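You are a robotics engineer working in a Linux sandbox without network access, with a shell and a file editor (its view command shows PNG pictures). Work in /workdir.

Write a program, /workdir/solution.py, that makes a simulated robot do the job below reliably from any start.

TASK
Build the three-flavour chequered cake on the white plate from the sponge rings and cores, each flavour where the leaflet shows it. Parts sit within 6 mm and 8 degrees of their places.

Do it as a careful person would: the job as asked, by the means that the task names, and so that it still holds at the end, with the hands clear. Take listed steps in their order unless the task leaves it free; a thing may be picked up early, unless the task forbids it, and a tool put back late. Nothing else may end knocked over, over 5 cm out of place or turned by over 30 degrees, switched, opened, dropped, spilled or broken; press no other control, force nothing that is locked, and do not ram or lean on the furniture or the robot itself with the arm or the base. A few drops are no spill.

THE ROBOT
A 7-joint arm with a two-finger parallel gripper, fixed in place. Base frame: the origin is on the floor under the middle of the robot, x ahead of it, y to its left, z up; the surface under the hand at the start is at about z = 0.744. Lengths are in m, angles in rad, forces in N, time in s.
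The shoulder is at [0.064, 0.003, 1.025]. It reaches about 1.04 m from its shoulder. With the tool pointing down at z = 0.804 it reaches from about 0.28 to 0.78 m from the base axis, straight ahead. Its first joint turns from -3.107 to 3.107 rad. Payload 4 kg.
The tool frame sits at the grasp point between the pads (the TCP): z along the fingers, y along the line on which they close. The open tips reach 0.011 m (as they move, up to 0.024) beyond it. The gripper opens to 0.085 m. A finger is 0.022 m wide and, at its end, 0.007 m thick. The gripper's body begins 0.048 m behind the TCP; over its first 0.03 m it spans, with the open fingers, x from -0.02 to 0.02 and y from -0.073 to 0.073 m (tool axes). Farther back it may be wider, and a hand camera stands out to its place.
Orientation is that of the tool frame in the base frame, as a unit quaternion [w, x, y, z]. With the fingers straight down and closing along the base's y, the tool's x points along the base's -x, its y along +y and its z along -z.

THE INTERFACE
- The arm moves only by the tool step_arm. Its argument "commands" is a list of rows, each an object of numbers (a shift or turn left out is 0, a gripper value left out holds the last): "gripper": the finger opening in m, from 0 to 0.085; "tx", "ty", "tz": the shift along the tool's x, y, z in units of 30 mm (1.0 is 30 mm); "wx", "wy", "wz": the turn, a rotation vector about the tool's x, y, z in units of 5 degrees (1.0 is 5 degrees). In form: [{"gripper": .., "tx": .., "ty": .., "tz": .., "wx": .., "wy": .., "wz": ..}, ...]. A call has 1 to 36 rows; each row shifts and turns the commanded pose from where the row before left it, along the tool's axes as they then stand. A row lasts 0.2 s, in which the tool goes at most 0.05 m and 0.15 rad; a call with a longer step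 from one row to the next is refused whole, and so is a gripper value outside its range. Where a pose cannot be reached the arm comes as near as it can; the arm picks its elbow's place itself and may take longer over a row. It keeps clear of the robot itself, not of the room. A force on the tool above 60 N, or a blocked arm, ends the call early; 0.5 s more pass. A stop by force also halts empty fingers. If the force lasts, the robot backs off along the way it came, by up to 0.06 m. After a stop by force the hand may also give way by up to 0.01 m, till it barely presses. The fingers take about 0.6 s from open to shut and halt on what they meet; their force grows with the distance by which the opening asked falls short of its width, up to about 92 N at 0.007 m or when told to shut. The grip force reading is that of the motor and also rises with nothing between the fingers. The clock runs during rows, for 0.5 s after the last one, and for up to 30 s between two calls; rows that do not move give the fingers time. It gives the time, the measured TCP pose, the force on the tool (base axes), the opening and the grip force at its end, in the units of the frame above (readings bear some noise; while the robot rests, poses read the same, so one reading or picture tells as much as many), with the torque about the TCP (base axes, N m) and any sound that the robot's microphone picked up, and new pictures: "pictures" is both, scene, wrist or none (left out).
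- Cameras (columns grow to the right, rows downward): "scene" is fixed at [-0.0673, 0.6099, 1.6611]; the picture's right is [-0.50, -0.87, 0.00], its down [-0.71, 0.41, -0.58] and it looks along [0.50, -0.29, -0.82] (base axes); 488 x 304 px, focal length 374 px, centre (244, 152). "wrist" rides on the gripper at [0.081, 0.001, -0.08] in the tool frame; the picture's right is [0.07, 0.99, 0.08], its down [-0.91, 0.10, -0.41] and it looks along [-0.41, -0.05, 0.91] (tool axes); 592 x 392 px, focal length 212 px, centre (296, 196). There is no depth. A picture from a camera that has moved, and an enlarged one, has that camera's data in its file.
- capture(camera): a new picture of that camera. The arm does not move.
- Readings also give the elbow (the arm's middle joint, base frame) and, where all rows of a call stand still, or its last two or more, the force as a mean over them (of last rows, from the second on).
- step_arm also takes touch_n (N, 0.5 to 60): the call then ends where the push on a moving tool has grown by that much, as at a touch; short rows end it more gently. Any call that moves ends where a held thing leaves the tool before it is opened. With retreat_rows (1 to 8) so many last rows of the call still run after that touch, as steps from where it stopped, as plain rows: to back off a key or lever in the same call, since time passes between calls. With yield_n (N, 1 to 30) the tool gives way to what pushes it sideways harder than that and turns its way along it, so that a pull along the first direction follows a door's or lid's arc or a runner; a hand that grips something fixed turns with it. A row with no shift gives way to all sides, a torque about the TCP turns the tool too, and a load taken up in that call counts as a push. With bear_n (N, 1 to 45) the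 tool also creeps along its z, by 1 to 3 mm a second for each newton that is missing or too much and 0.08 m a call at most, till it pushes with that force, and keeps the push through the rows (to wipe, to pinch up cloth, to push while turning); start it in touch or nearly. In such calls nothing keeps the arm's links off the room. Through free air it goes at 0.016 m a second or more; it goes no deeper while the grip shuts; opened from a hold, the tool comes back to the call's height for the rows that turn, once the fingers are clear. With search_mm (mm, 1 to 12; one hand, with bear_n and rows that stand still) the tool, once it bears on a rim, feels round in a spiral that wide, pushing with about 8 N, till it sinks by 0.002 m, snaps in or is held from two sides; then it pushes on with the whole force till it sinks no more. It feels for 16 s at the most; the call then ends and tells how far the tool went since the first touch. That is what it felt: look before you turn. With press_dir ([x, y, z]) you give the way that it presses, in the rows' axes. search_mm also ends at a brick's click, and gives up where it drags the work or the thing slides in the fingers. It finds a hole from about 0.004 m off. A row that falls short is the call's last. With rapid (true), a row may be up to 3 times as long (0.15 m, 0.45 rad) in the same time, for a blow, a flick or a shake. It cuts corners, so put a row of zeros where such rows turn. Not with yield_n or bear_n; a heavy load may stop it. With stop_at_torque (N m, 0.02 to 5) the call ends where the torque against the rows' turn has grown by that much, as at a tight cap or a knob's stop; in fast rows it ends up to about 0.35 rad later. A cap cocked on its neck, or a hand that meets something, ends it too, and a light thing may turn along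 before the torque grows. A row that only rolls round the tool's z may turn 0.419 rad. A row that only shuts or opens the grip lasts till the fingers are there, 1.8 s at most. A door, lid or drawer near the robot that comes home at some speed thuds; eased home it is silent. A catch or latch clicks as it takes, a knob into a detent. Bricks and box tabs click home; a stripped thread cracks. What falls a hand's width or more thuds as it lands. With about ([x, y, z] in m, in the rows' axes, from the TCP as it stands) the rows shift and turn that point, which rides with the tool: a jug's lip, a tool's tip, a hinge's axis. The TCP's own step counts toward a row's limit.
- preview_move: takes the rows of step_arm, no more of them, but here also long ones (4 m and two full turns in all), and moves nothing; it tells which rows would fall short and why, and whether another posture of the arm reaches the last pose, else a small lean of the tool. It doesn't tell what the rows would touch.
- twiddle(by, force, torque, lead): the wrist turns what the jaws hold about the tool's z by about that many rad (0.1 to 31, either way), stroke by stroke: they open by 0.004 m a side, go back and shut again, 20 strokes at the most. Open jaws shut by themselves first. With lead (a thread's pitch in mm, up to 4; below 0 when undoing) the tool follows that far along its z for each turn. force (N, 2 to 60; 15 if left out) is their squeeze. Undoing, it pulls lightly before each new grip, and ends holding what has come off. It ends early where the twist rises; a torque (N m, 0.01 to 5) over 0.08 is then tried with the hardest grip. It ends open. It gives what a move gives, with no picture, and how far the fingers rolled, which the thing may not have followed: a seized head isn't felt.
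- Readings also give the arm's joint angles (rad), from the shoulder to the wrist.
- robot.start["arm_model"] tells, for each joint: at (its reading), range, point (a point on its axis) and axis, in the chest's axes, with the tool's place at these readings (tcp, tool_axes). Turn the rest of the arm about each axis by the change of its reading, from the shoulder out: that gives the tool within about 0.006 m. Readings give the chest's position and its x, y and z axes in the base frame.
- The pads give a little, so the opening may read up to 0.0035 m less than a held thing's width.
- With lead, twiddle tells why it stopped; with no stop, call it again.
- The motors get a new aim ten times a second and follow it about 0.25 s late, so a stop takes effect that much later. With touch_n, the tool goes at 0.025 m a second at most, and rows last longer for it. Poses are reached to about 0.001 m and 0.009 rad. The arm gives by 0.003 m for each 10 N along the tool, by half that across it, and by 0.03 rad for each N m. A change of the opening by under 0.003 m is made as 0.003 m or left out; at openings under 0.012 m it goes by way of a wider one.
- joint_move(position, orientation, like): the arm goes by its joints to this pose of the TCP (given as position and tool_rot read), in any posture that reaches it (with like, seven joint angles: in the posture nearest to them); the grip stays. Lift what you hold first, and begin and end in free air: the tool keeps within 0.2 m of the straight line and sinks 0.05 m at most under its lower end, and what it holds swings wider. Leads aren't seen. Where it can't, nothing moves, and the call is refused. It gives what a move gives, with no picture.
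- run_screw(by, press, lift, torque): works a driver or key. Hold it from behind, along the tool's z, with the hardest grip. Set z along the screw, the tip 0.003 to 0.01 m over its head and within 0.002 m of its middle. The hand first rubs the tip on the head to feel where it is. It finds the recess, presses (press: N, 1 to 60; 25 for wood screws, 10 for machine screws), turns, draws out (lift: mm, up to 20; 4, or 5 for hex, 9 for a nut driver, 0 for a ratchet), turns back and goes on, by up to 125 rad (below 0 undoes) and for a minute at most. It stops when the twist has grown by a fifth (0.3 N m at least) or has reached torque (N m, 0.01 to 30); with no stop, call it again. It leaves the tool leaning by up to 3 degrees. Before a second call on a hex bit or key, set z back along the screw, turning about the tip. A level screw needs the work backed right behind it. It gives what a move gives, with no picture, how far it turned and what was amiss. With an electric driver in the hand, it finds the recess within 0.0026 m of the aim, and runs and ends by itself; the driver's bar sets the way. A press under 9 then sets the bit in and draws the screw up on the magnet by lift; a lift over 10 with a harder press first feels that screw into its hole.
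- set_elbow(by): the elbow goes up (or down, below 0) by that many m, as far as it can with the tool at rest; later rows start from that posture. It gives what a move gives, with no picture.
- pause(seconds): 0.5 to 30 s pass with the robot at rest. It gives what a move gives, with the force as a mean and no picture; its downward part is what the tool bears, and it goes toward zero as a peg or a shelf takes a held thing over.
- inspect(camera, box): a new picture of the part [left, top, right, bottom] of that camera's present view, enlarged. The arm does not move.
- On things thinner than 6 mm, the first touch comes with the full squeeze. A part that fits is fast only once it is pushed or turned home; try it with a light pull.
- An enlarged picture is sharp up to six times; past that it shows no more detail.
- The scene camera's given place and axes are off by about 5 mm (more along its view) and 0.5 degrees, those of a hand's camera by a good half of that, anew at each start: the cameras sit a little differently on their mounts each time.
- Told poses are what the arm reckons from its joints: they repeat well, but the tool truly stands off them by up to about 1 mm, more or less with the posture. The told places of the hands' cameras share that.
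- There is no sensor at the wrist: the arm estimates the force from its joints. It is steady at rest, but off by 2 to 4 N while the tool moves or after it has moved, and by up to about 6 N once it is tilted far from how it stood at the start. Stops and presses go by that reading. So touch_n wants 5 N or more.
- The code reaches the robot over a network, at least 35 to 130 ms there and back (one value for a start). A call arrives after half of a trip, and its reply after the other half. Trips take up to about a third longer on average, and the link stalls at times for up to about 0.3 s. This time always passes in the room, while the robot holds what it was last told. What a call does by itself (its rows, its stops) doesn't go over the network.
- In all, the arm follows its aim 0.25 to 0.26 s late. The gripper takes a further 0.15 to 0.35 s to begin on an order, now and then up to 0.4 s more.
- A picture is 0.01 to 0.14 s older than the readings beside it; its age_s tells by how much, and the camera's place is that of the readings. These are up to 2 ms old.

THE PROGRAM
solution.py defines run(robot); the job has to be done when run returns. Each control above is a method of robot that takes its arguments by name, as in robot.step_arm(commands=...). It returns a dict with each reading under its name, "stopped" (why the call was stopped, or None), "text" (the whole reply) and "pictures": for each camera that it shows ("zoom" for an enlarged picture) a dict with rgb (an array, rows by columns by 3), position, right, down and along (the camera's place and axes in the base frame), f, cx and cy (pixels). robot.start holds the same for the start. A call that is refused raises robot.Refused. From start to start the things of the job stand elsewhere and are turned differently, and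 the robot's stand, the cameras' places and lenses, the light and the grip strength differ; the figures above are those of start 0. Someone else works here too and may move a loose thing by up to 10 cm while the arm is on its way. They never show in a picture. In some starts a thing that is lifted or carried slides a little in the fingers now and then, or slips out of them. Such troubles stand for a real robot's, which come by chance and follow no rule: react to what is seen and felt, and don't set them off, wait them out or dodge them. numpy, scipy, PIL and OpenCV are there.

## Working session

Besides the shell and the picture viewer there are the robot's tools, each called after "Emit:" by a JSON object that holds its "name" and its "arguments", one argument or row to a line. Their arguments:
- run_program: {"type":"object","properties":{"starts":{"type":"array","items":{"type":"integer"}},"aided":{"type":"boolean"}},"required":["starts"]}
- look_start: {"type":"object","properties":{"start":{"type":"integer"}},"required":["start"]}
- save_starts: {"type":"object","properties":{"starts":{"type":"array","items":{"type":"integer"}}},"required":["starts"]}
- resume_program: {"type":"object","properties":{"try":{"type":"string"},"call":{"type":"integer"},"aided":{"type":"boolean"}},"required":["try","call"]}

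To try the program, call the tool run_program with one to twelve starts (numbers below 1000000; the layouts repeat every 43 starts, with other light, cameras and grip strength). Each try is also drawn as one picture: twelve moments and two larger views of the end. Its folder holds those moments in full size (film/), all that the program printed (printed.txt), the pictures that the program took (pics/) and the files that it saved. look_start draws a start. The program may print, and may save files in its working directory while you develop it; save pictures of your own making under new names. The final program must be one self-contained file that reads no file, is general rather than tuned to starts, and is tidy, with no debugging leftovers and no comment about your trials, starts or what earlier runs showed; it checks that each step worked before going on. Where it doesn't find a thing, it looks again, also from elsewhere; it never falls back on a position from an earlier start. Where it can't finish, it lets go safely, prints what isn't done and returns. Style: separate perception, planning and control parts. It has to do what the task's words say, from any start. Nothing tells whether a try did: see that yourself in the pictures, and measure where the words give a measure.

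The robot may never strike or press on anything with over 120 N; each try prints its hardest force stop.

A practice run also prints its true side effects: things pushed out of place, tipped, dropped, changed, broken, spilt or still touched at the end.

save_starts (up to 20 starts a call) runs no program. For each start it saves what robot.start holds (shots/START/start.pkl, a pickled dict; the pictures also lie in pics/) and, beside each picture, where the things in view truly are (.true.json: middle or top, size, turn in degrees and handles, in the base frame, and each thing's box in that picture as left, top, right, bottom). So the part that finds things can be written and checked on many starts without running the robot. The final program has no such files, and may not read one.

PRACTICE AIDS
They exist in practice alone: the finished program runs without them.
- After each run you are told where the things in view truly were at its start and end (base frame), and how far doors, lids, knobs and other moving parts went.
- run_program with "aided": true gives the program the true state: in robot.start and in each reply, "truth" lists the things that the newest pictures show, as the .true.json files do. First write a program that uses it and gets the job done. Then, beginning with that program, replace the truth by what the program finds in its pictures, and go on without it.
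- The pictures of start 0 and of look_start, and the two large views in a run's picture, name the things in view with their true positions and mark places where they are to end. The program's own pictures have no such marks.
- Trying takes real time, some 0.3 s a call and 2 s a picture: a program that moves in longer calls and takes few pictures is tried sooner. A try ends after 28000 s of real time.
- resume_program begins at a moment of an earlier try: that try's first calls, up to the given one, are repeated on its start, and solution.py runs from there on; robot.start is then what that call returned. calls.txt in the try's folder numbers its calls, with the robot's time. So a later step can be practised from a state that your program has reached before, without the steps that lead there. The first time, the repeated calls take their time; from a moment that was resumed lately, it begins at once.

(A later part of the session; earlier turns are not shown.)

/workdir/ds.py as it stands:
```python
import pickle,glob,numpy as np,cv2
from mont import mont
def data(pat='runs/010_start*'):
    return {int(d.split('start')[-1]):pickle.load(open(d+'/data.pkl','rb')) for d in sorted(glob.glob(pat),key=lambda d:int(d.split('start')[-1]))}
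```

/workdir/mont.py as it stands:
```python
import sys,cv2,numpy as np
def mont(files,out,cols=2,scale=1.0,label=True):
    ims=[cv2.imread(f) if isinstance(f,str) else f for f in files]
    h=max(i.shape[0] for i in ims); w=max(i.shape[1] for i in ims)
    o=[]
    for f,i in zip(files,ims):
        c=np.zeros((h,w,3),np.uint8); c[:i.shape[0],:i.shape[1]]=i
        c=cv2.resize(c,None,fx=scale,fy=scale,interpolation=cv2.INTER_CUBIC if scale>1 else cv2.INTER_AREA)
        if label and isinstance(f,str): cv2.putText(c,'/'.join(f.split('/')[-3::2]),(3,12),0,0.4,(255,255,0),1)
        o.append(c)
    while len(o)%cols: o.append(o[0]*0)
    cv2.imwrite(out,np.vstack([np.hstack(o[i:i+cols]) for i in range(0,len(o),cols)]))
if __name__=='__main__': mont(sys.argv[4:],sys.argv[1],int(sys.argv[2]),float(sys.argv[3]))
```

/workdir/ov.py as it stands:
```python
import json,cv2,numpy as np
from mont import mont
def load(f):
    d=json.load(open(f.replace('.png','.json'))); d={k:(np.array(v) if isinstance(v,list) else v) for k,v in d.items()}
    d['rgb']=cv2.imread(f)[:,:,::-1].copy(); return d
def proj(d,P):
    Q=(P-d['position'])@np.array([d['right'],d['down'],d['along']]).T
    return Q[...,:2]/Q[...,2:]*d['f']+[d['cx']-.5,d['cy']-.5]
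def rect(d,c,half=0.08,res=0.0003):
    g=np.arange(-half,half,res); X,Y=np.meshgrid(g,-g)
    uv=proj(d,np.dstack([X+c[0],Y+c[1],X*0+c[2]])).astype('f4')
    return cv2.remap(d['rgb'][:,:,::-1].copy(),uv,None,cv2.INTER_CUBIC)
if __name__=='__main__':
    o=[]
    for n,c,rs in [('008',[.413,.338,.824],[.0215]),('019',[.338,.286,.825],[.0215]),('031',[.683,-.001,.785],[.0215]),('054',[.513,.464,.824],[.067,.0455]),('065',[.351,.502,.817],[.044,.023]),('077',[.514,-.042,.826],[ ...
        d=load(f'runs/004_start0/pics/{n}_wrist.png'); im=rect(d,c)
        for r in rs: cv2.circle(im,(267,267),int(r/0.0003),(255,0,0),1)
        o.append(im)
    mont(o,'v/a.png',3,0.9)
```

View /workdir/v/a.png

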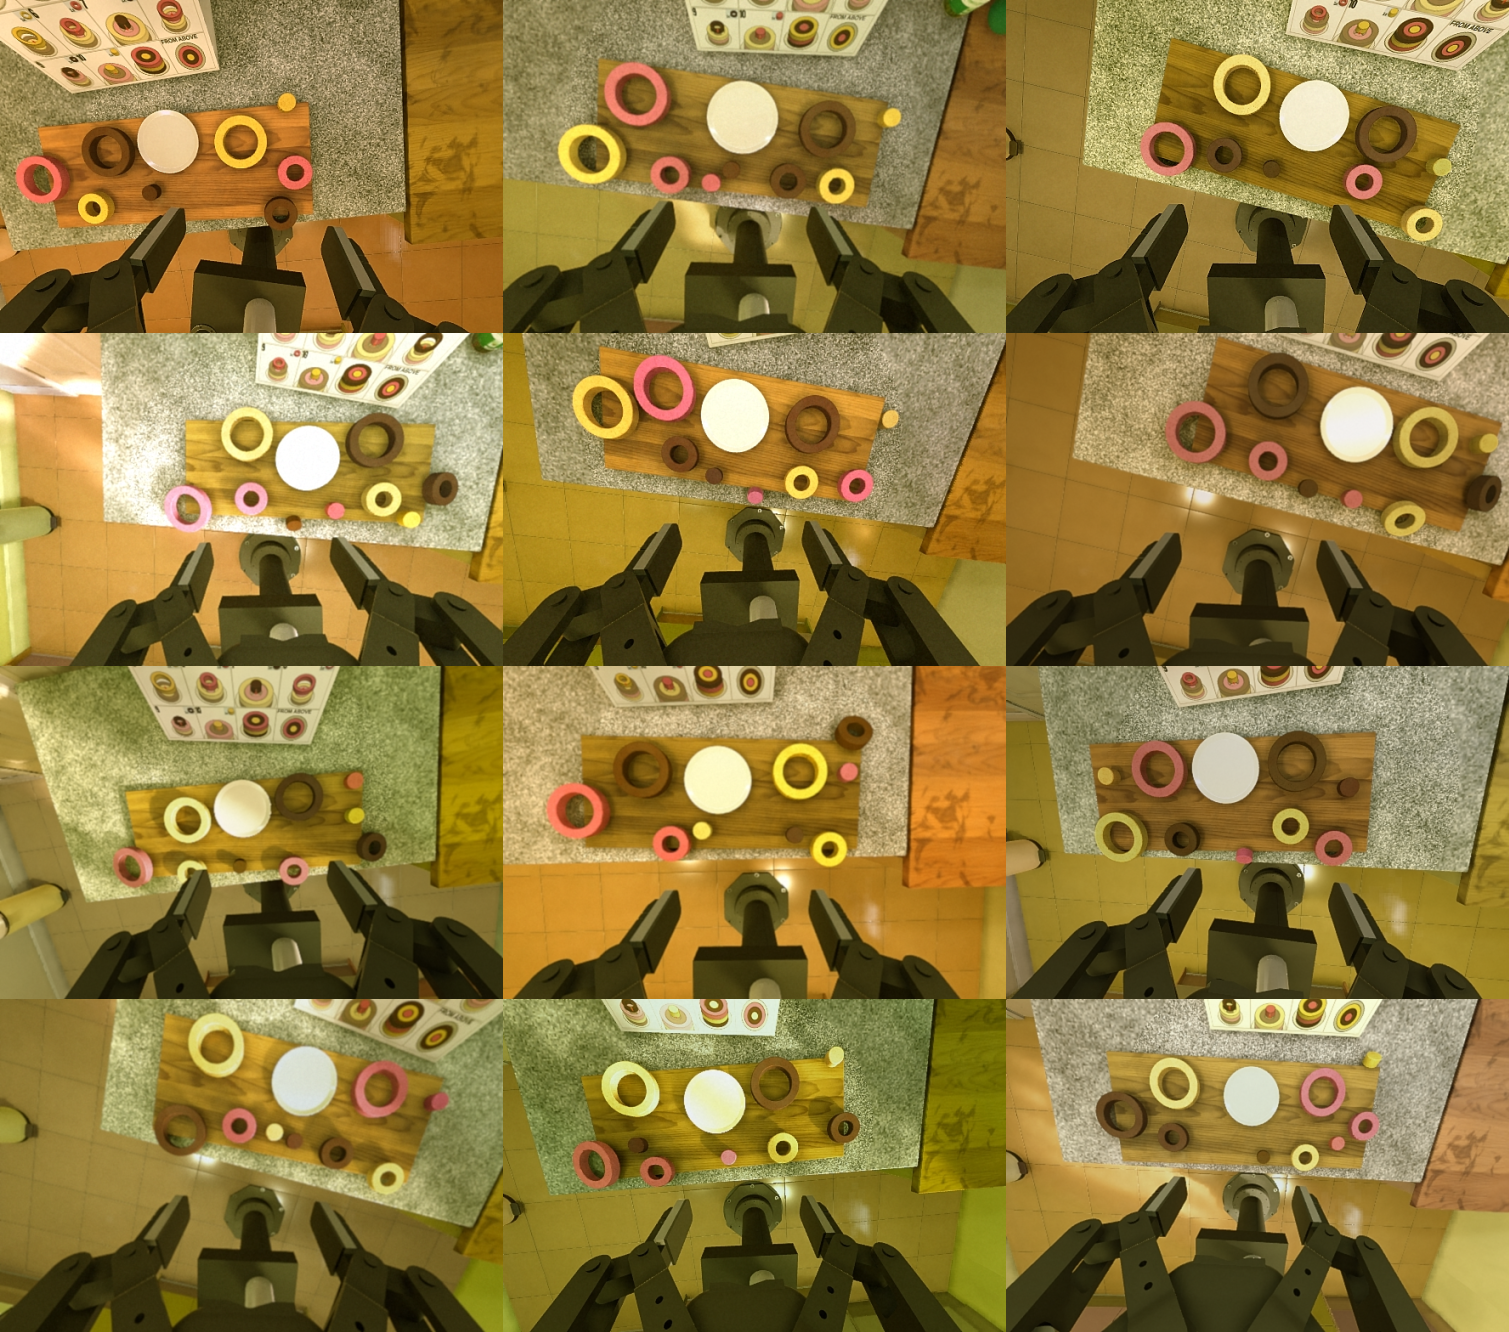

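View /workdir/v/b.png

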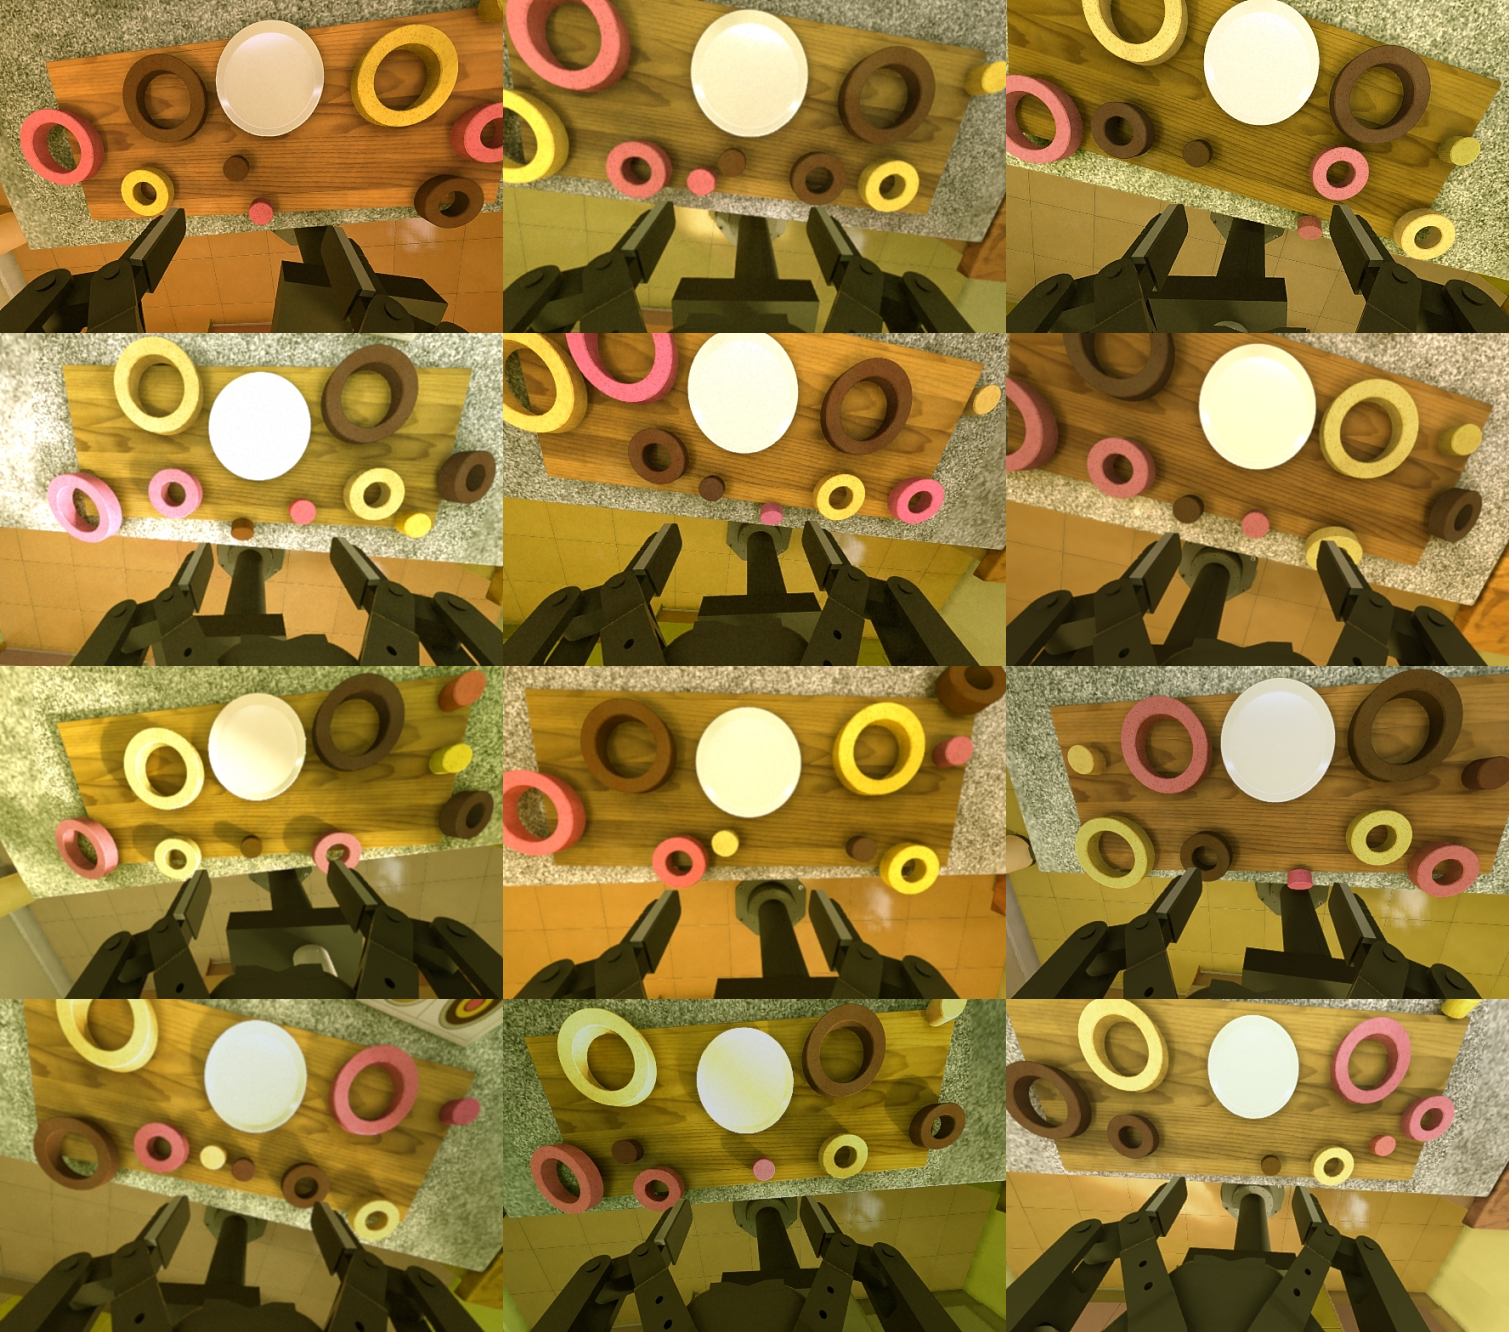

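View /workdir/v/c.png

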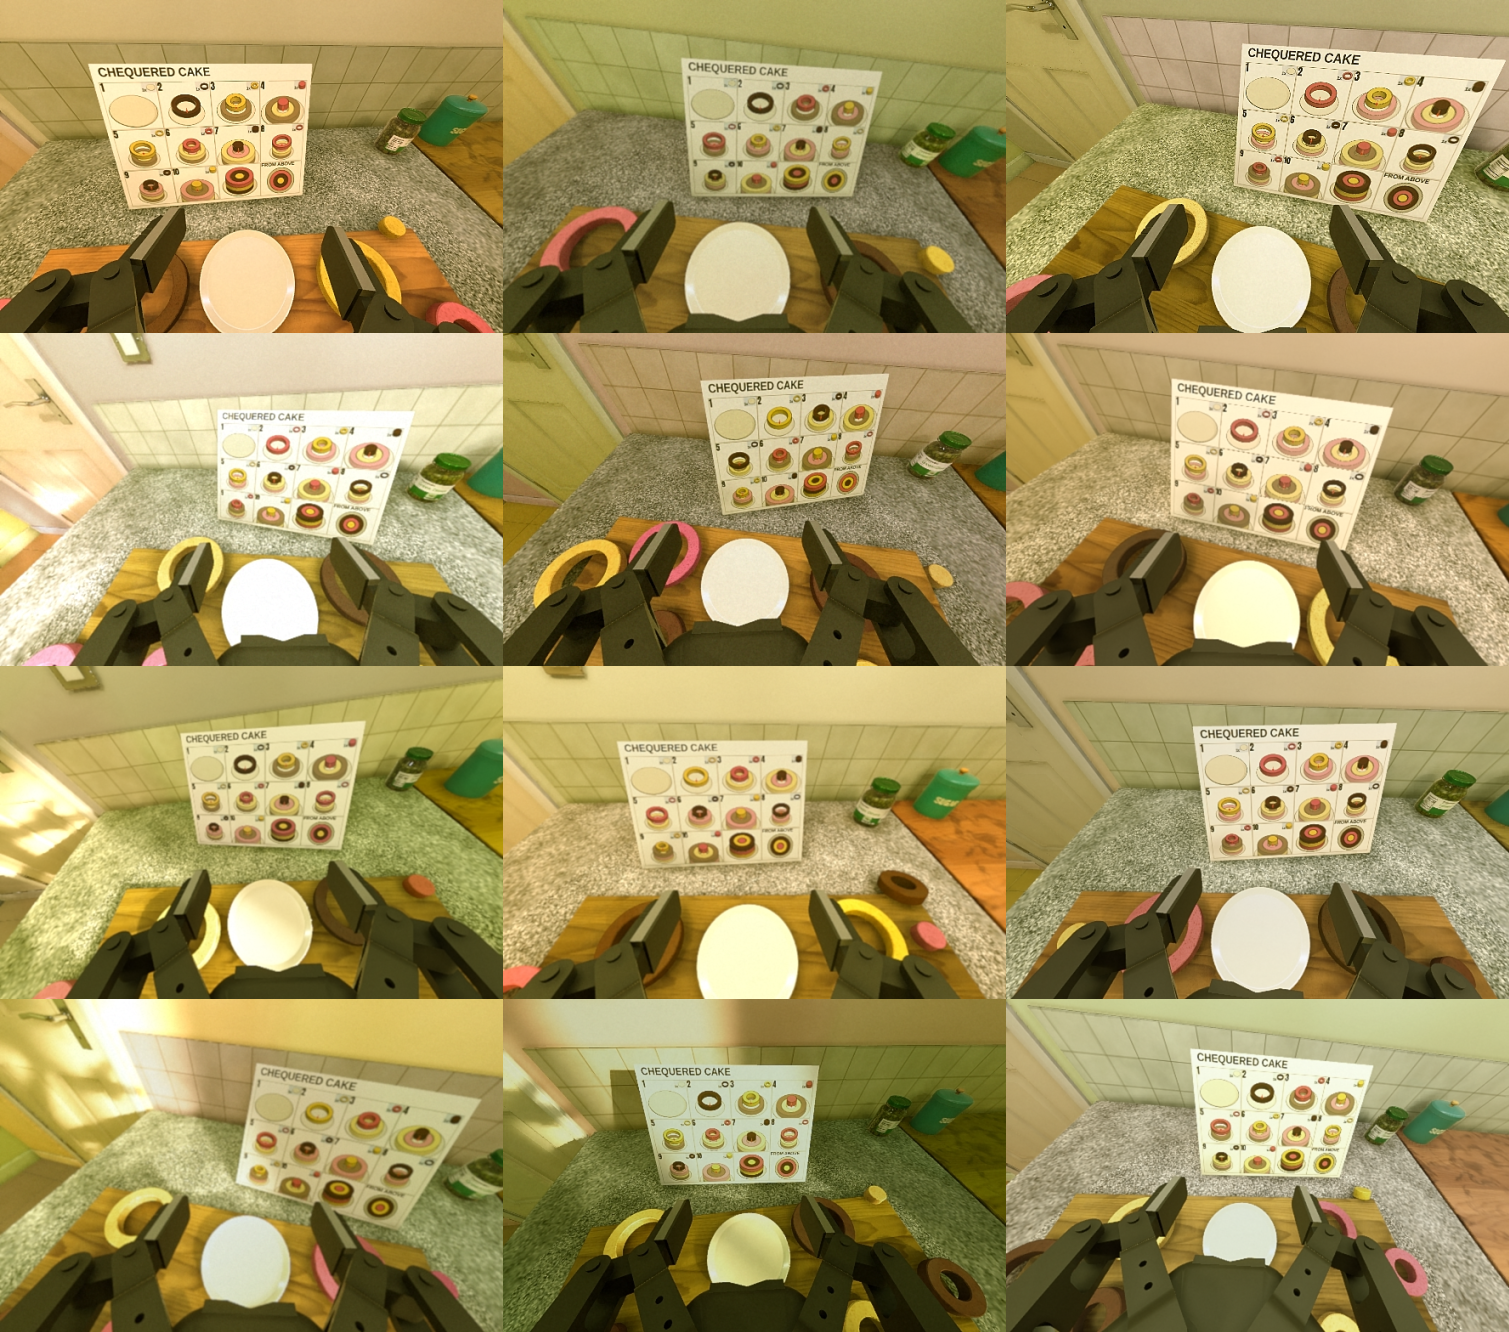

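```bash
cd /workdir; cat > l1.py <<'E'
from ds import *
from ov import proj
D=data(); o=[]
for s,d in D.items():
    e=[e for e in d if e['tag']=='leafzoom'][0]
    L=e['truth']['cake leaflet']; pl=e['truth']['cake plate']['centre']; B=d[-1]['truth']['olive work board']
    a=np.radians(L['yaw']); u=np.array([np.cos(a),np.sin(a),0]); b=np.array([-u[1],u[0],0])
    dd=np.array(L['centre'])-pl
    print(s,L['size'],L['yaw'],B['yaw'],L['foot_top_z'],dd.round(3))
    foot=np.array(L['centre'])-b*L['size'][1]/2; foot[2]=L['foot_top_z'][0]+0.002
    sl=np.radians(55); up=b*np.cos(sl)+[0,0,np.sin(sl)]
    X,Y=np.meshgrid(np.arange(-.23,.23,.001),np.arange(.34,-.02,-.001))
    uv=proj(e['pic'],foot+X[...,None]*u+Y[...,None]*up).astype('f4')
    o.append(cv2.remap(e['pic']['rgb'][:,:,::-1].copy(),uv,None,cv2.INTER_LINEAR))
mont(o,'v/a.png',3,1)
pickle.dump(o,open('leafrect.pkl','wb'))
E
python3 l1.py
```

```text
0 [0.42, 0.193, 0.265] -77.0 -80.0 [0.744, 1.009] [0.248 0.108 0.108]
1 [0.42, 0.193, 0.265] -87.0 -94.0 [0.738, 1.003] [ 0.273 -0.079  0.108]
3 [0.42, 0.193, 0.265] -102.0 -107.0 [0.736, 1.001] [ 0.244 -0.157  0.109]
5 [0.42, 0.193, 0.265] -104.0 -95.0 [0.733, 0.999] [ 0.274 -0.09   0.108]
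7 [0.42, 0.193, 0.265] -81.0 -98.0 [0.747, 1.012] [ 0.293 -0.131  0.108]
11 [0.42, 0.193, 0.265] -101.0 -102.0 [0.741, 1.007] [ 0.262 -0.021  0.108]
12 [0.42, 0.193, 0.265] -98.0 -91.0 [0.738, 1.003] [ 0.292 -0.018  0.109]
14 [0.42, 0.193, 0.265] -87.0 -90.0 [0.746, 1.011] [0.302 0.071 0.108]
16 [0.42, 0.193, 0.265] -80.0 -85.0 [0.738, 1.003] [ 0.285 -0.048  0.108]
17 [0.42, 0.193, 0.265] -106.0 -99.0 [0.75, 1.015] [ 0.228 -0.189  0.108]
22 [0.42, 0.193, 0.265] -91.0 -85.0 [0.739, 1.004] [0.285 0.036 0.109]
27 [0.42, 0.193, 0.265] -86.0 -87.0 [0.739, 1.004] [ 0.277 -0.074  0.108]
```

View /workdir/v/a.png

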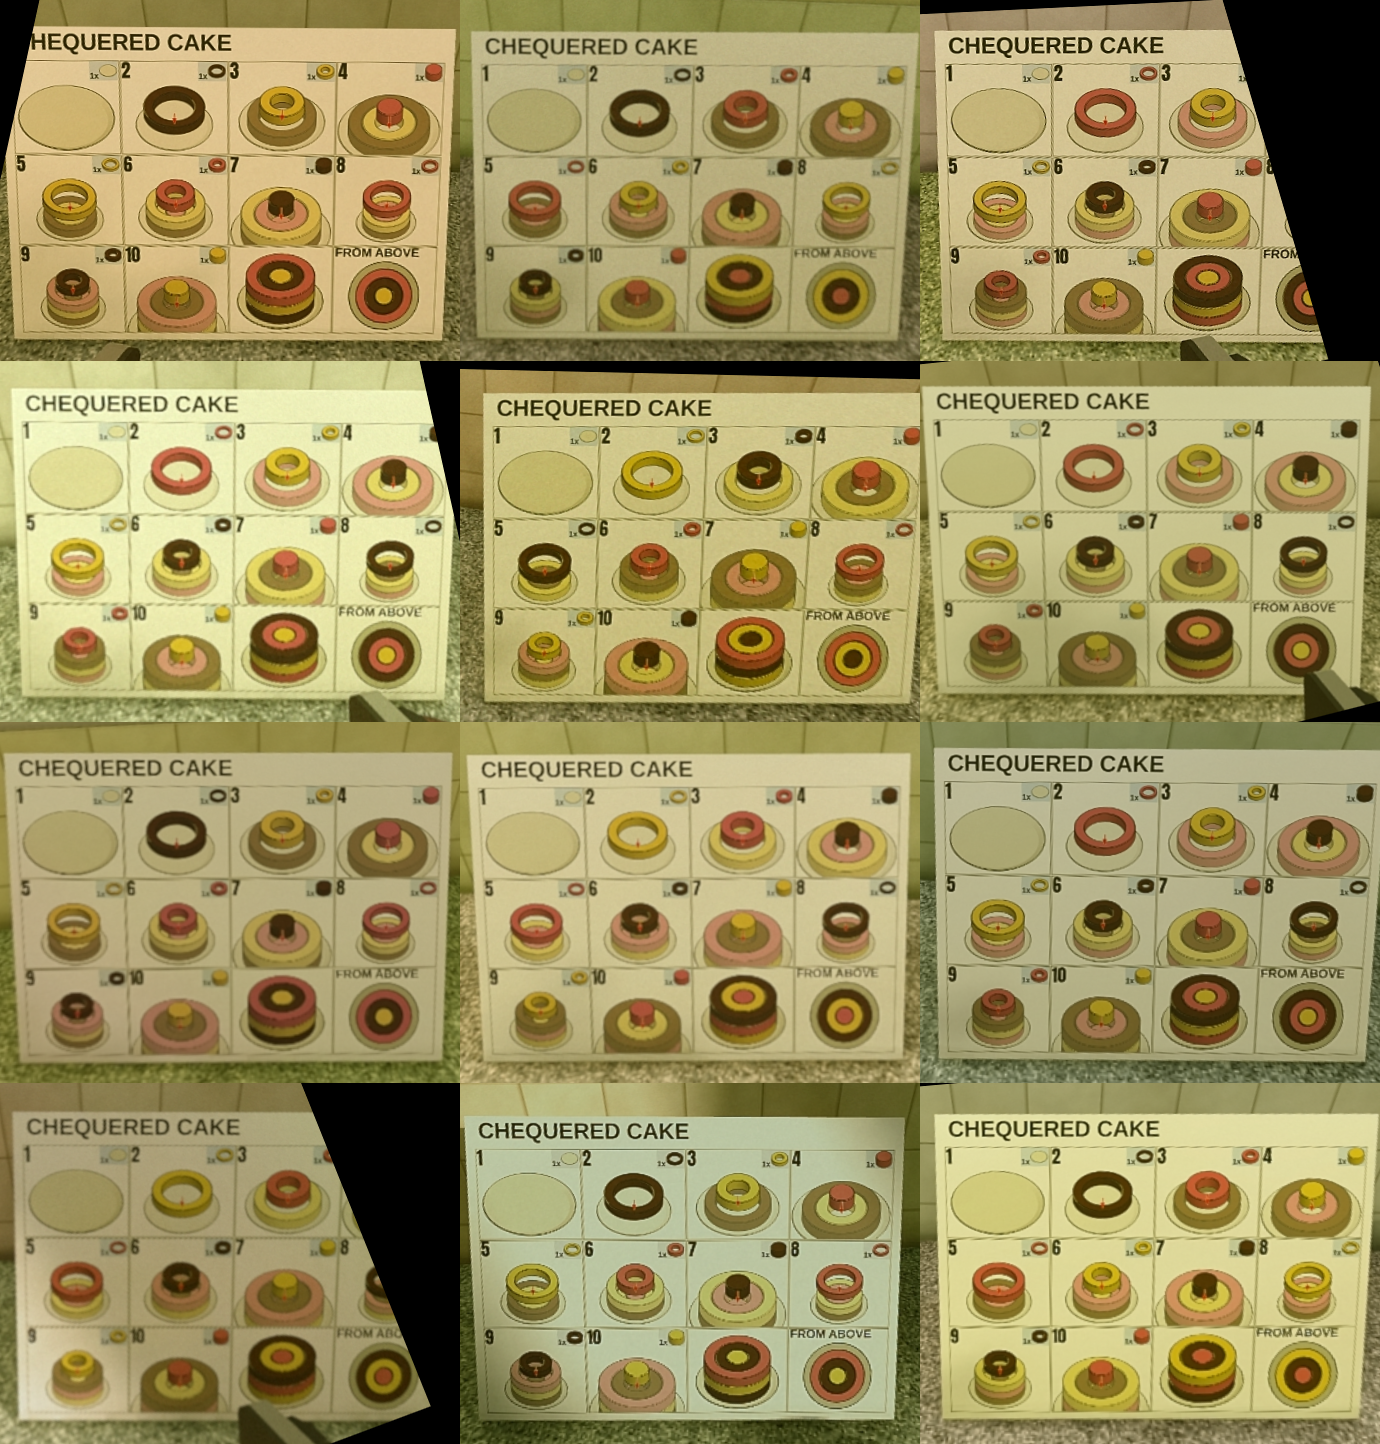

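```bash
cd /workdir && ls && cat lib_base.py && cat solution.py && cat ov.py ds.py mont.py
```

```text
ds.py
l1.py
leafrect.pkl
lib_base.py
m1.py
m2.py
m3.py
m4.py
mont.py
ov.py
pics
runs
shots
solution.py
start0
v
import numpy as np, cv2, pickle
from scipy.spatial.transform import Rotation as Rot
def quat2R(q): return Rot.from_quat([q[1],q[2],q[3],q[0]]).as_matrix()
def R2quat(R):
    q=Rot.from_matrix(R).as_quat(); return [float(q[3]),float(q[0]),float(q[1]),float(q[2])]
DOWN=np.diag([-1.,1,-1])
def Rz(a): return Rot.from_rotvec([0,0,a]).as_matrix()
def Ry(a): return Rot.from_rotvec([0,a,0]).as_matrix()
class Arm:
    def __init__(s,robot):
        s.r=robot; s.last=robot.start; s.sync()
    def sync(s):
        s.p=np.array(s.last['position'],float); s.R=quat2R(s.last['tool_rot'])
    def rows(s,p,R,step=0.04,turn=0.13,p0=None,R0=None):
        p0=s.p if p0 is None else p0; R0=s.R if R0 is None else R0
        w=Rot.from_matrix(R0.T@R).as_rotvec()
        n=max(1,int(np.ceil(max(np.linalg.norm(p-p0)/step,np.linalg.norm(w)/turn))))
        out=[];Rc=R0
        for i in range(n):
            t=Rc.T@(p-p0)/n/0.03; ww=np.degrees(w/n)/5
            out.append(dict(tx=float(t[0]),ty=float(t[1]),tz=float(t[2]),wx=float(ww[0]),wy=float(ww[1]),wz=float(ww[2])))
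            Rc=Rc@Rot.from_rotvec(w/n).as_matrix()
        return out
    def move(s,p,R=None,grip=None,step=0.04,**kw):
        p=np.array(p,float); R=s.R if R is None else R
        s.sync()
        rows=s.rows(p,R,step)
        if grip is not None: rows[0]['gripper']=float(grip)
        while rows:
            s.last=s.r.step_arm(commands=rows[:36],**kw); rows=rows[36:]
        s.p,s.R=p,R
        err=np.array(s.last['position'])-p
        print('move',p.round(4),'err',(err*1000).round(1),'rot',np.degrees(Rot.from_matrix(R.T@quat2R(s.last['tool_rot'])).as_rotvec()).round(2),s.last['stopped'],s.last['wrist_force'],s.last['gripper_width'],s.last['finger_force'],s.last['joint angles'],[l for l in s.last['text'].split('\n') if l.split(':')[0] not in KNOWN])
        if s.last['stopped']: s.sync()
        return s.last
    def grip(s,w,n=1,**kw):
        s.last=s.r.step_arm(commands=[dict(gripper=float(w))]*n,**kw)
        print('grip',round(w,4),s.last['gripper_width'],s.last['finger_force'],s.last['wrist_force'],s.last['stopped'],s.last['time'],[l for l in s.last['text'].split('\n') if l.split(':')[0] not in KNOWN])
        return s.last

KNOWN=['time','position','tool_rot','wrist_force','wrist_torque','gripper_width','finger_force','joint angles','elbow','chest position','chest axes',"joints allow a turn about the tool's z of"]
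def tool(heading,lean=0): return Rz(heading+np.pi)@DOWN@Ry(lean)
def tip(w): return 0.0105+np.sqrt(0.0572**2-(w/2-0.005)**2)-0.0432
import numpy as np, cv2, pickle
from scipy.spatial.transform import Rotation as Rot
def quat2R(q): return Rot.from_quat([q[1],q[2],q[3],q[0]]).as_matrix()
def R2quat(R):
    q=Rot.from_matrix(R).as_quat(); return [float(q[3]),float(q[0]),float(q[1]),float(q[2])]
DOWN=np.diag([-1.,1,-1])
def Rz(a): return Rot.from_rotvec([0,0,a]).as_matrix()
def Ry(a): return Rot.from_rotvec([0,a,0]).as_matrix()
class Arm:
    def __init__(s,robot):
        s.r=robot; s.last=robot.start; s.sync()
    def sync(s):
        s.p=np.array(s.last['position'],float); s.R=quat2R(s.last['tool_rot'])
    def rows(s,p,R,step=0.04,turn=0.13,p0=None,R0=None):
        p0=s.p if p0 is None else p0; R0=s.R if R0 is None else R0
        w=Rot.from_matrix(R0.T@R).as_rotvec()
        n=max(1,int(np.ceil(max(np.linalg.norm(p-p0)/step,np.linalg.norm(w)/turn))))
        out=[];Rc=R0
        for i in range(n):
            t=Rc.T@(p-p0)/n/0.03; ww=np.degrees(w/n)/5
            out.append(dict(tx=float(t[0]),ty=float(t[1]),tz=float(t[2]),wx=float(ww[0]),wy=float(ww[1]),wz=float(ww[2])))
            Rc=Rc@Rot.from_rotvec(w/n).as_matrix()
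        return out
    def move(s,p,R=None,grip=None,step=0.04,**kw):
        p=np.array(p,float); R=s.R if R is None else R
        s.sync()
        rows=s.rows(p,R,step)
        if grip is not None: rows[0]['gripper']=float(grip)
        while rows:
            s.last=s.r.step_arm(commands=rows[:36],**kw); rows=rows[36:]
        s.p,s.R=p,R
        err=np.array(s.last['position'])-p
        print('move',p.round(4),'err',(err*1000).round(1),'rot',np.degrees(Rot.from_matrix(R.T@quat2R(s.last['tool_rot'])).as_rotvec()).round(2),s.last['stopped'],s.last['wrist_force'],s.last['gripper_width'],s.last['finger_force'],s.last['joint angles'],[l for l in s.last['text'].split('\n') if l.split(':')[0] not in KNOWN])
        if s.last['stopped']: s.sync()
        return s.last
    def grip(s,w,n=1,**kw):
        s.last=s.r.step_arm(commands=[dict(gripper=float(w))]*n,**kw)
        print('grip',round(w,4),s.last['gripper_width'],s.last['finger_force'],s.last['wrist_force'],s.last['stopped'],s.last['time'],[l for l in s.last['text'].split('\n') if l.split(':')[0] not in KNOWN])
        return s.last

KNOWN=['time','position','tool_rot','wrist_force','wrist_torque','gripper_width','finger_force','joint angles','elbow','chest position','chest axes',"joints allow a turn about the tool's z of"]
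def tool(heading,lean=0): return Rz(heading+np.pi)@DOWN@Ry(lean)
def tip(w): return 0.0105+np.sqrt(0.0572**2-(w/2-0.005)**2)-0.0432
def ori(heading,lean=0,towards=0):
    return Rot.from_rotvec(np.array([np.sin(towards),-np.cos(towards),0])*lean).as_matrix()@tool(heading)
def lean_for(p):
    d=p-np.array([0.06,0,1.025]); az=np.arctan2(d[1],d[0])
    for l in np.radians(np.arange(0,60,2)):
        R=ori(az,l,az)
        if np.linalg.norm(d-0.3095*R[:,2])<0.72: return R
def run(robot):
    a=Arm(robot); D=[]
    T={t['name']:t for t in robot.start['truth']}
    def keep(tag,r):
        T.update({t['name']:t for t in r['truth']})
        for k,p in r['pictures'].items():
            D.append(dict(tag=tag,cam=k,pic=p,truth=dict(T),read={k:v for k,v in a.last.items() if k not in('pictures','truth')}))
    def shot(tag,p,R,pics='wrist',**k):
        a.move(p,R,**k); a.last=robot.step_arm(commands=[{}],pictures=pics); keep(tag,a.last)
    keep('start',robot.start)
    R=ori(0,0.3)
    a.last=robot.joint_move(position=[0.52,0.05,1.15],orientation=R2quat(R),like=[0.1,0.3,0,1.3,0,1.2,0]); a.sync(); print(a.last['text'])
    keep('over',robot.capture(camera='wrist'))
    pl=np.array(T['cake plate']['centre'])
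    shot('leaf',pl+[-0.03,0,0.27],ori(0,1.15),pics='both')
    keep('leafzoom',robot.inspect(camera='wrist',box=[126,40,466,265]))
    for dy in (0,0.27,-0.27):
        shot('survey',pl+[-0.13,dy,0.22],ori(0,0.2))
    for h in (-1.3,1.3):
        shot('plate',pl+[-0.04,0,0.12],ori(h,0.15))
    for n in sorted([n for n in T if 'sponge' in n],key=lambda n:T[n]['centre'][1]):
        c=np.array(T[n]['centre'])
        p=c+[-0.02,0,0.13]; shot('look '+n,p,lean_for(p),grip=0.085)
        c=np.array(T[n]['centre'])
        p=c+[0,0,0.06]; shot('near '+n,p,lean_for(p),grip=0.004 if 'small' in n else 0.056)
    pickle.dump(D,open('data.pkl','wb'))
    print(' '*2000)
import json,cv2,numpy as np
from mont import mont
def load(f):
    d=json.load(open(f.replace('.png','.json'))); d={k:(np.array(v) if isinstance(v,list) else v) for k,v in d.items()}
    d['rgb']=cv2.imread(f)[:,:,::-1].copy(); return d
def proj(d,P):
    Q=(P-d['position'])@np.array([d['right'],d['down'],d['along']]).T
    return Q[...,:2]/Q[...,2:]*d['f']+[d['cx']-.5,d['cy']-.5]
def rect(d,c,half=0.08,res=0.0003):
    g=np.arange(-half,half,res); X,Y=np.meshgrid(g,-g)
    uv=proj(d,np.dstack([X+c[0],Y+c[1],X*0+c[2]])).astype('f4')
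    return cv2.remap(d['rgb'][:,:,::-1].copy(),uv,None,cv2.INTER_CUBIC)
if __name__=='__main__':
    o=[]
    for n,c,rs in [('008',[.413,.338,.824],[.0215]),('019',[.338,.286,.825],[.0215]),('031',[.683,-.001,.785],[.0215]),('054',[.513,.464,.824],[.067,.0455]),('065',[.351,.502,.817],[.044,.023]),('077',[.514,-.042,.826],[.044,.023])]:
        d=load(f'runs/004_start0/pics/{n}_wrist.png'); im=rect(d,c)
        for r in rs: cv2.circle(im,(267,267),int(r/0.0003),(255,0,0),1)
        o.append(im)
    mont(o,'v/a.png',3,0.9)
import pickle,glob,numpy as np,cv2
from mont import mont
def data(pat='runs/010_start*'):
    return {int(d.split('start')[-1]):pickle.load(open(d+'/data.pkl','rb')) for d in sorted(glob.glob(pat),key=lambda d:int(d.split('start')[-1]))}
import sys,cv2,numpy as np
def mont(files,out,cols=2,scale=1.0,label=True):
    ims=[cv2.imread(f) if isinstance(f,str) else f for f in files]
    h=max(i.shape[0] for i in ims); w=max(i.shape[1] for i in ims)
    o=[]
    for f,i in zip(files,ims):
        c=np.zeros((h,w,3),np.uint8); c[:i.shape[0],:i.shape[1]]=i
        c=cv2.resize(c,None,fx=scale,fy=scale,interpolation=cv2.INTER_CUBIC if scale>1 else cv2.INTER_AREA)
        if label and isinstance(f,str): cv2.putText(c,'/'.join(f.split('/')[-3::2]),(3,12),0,0.4,(255,255,0),1)
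        o.append(c)
    while len(o)%cols: o.append(o[0]*0)
    cv2.imwrite(out,np.vstack([np.hstack(o[i:i+cols]) for i in range(0,len(o),cols)]))
if __name__=='__main__': mont(sys.argv[4:],sys.argv[1],int(sys.argv[2]),float(sys.argv[3]))
```

View /workdir/start0/pics/000_scene.png

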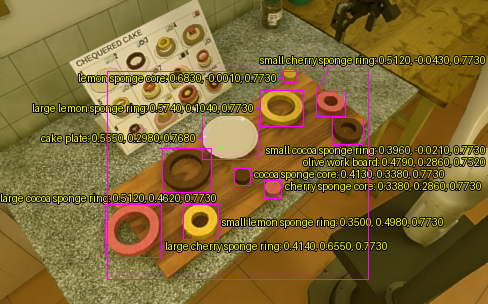

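```bash
cd /workdir && python3 -c "
from ds import *
D=data()
o=[]
for s,L in D.items():
    for e in L:
        if e['tag']=='over': o.append(e['pic']['rgb'][:,:,::-1].copy())
mont(o,'v/a.png',3,1.0)
print(D[0][2]['truth']['cake plate'],D[0][2]['truth']['cake leaflet'],D[27][2]['truth']['lemon sponge core'],D[0][2]['truth']['olive work board'])
print(D[0][2]['pic'].keys())
print(D[0][0]['read']['arm_model'] if 'arm_model' in D[0][0]['read'] else D[0][0]['read'].keys())
"
```

```text
Traceback (most recent call last):
  File "<string>", line 9, in <module>
    print(D[0][2]['truth']['cake plate'],D[0][2]['truth']['cake leaflet'],D[27][2]['truth']['lemon sponge core'],D[0][2]['truth']['olive work board'])
                                         ~~~~~~~~~~~~~~~~^^^^^^^^^^^^^^^^
KeyError: 'cake leaflet'
```

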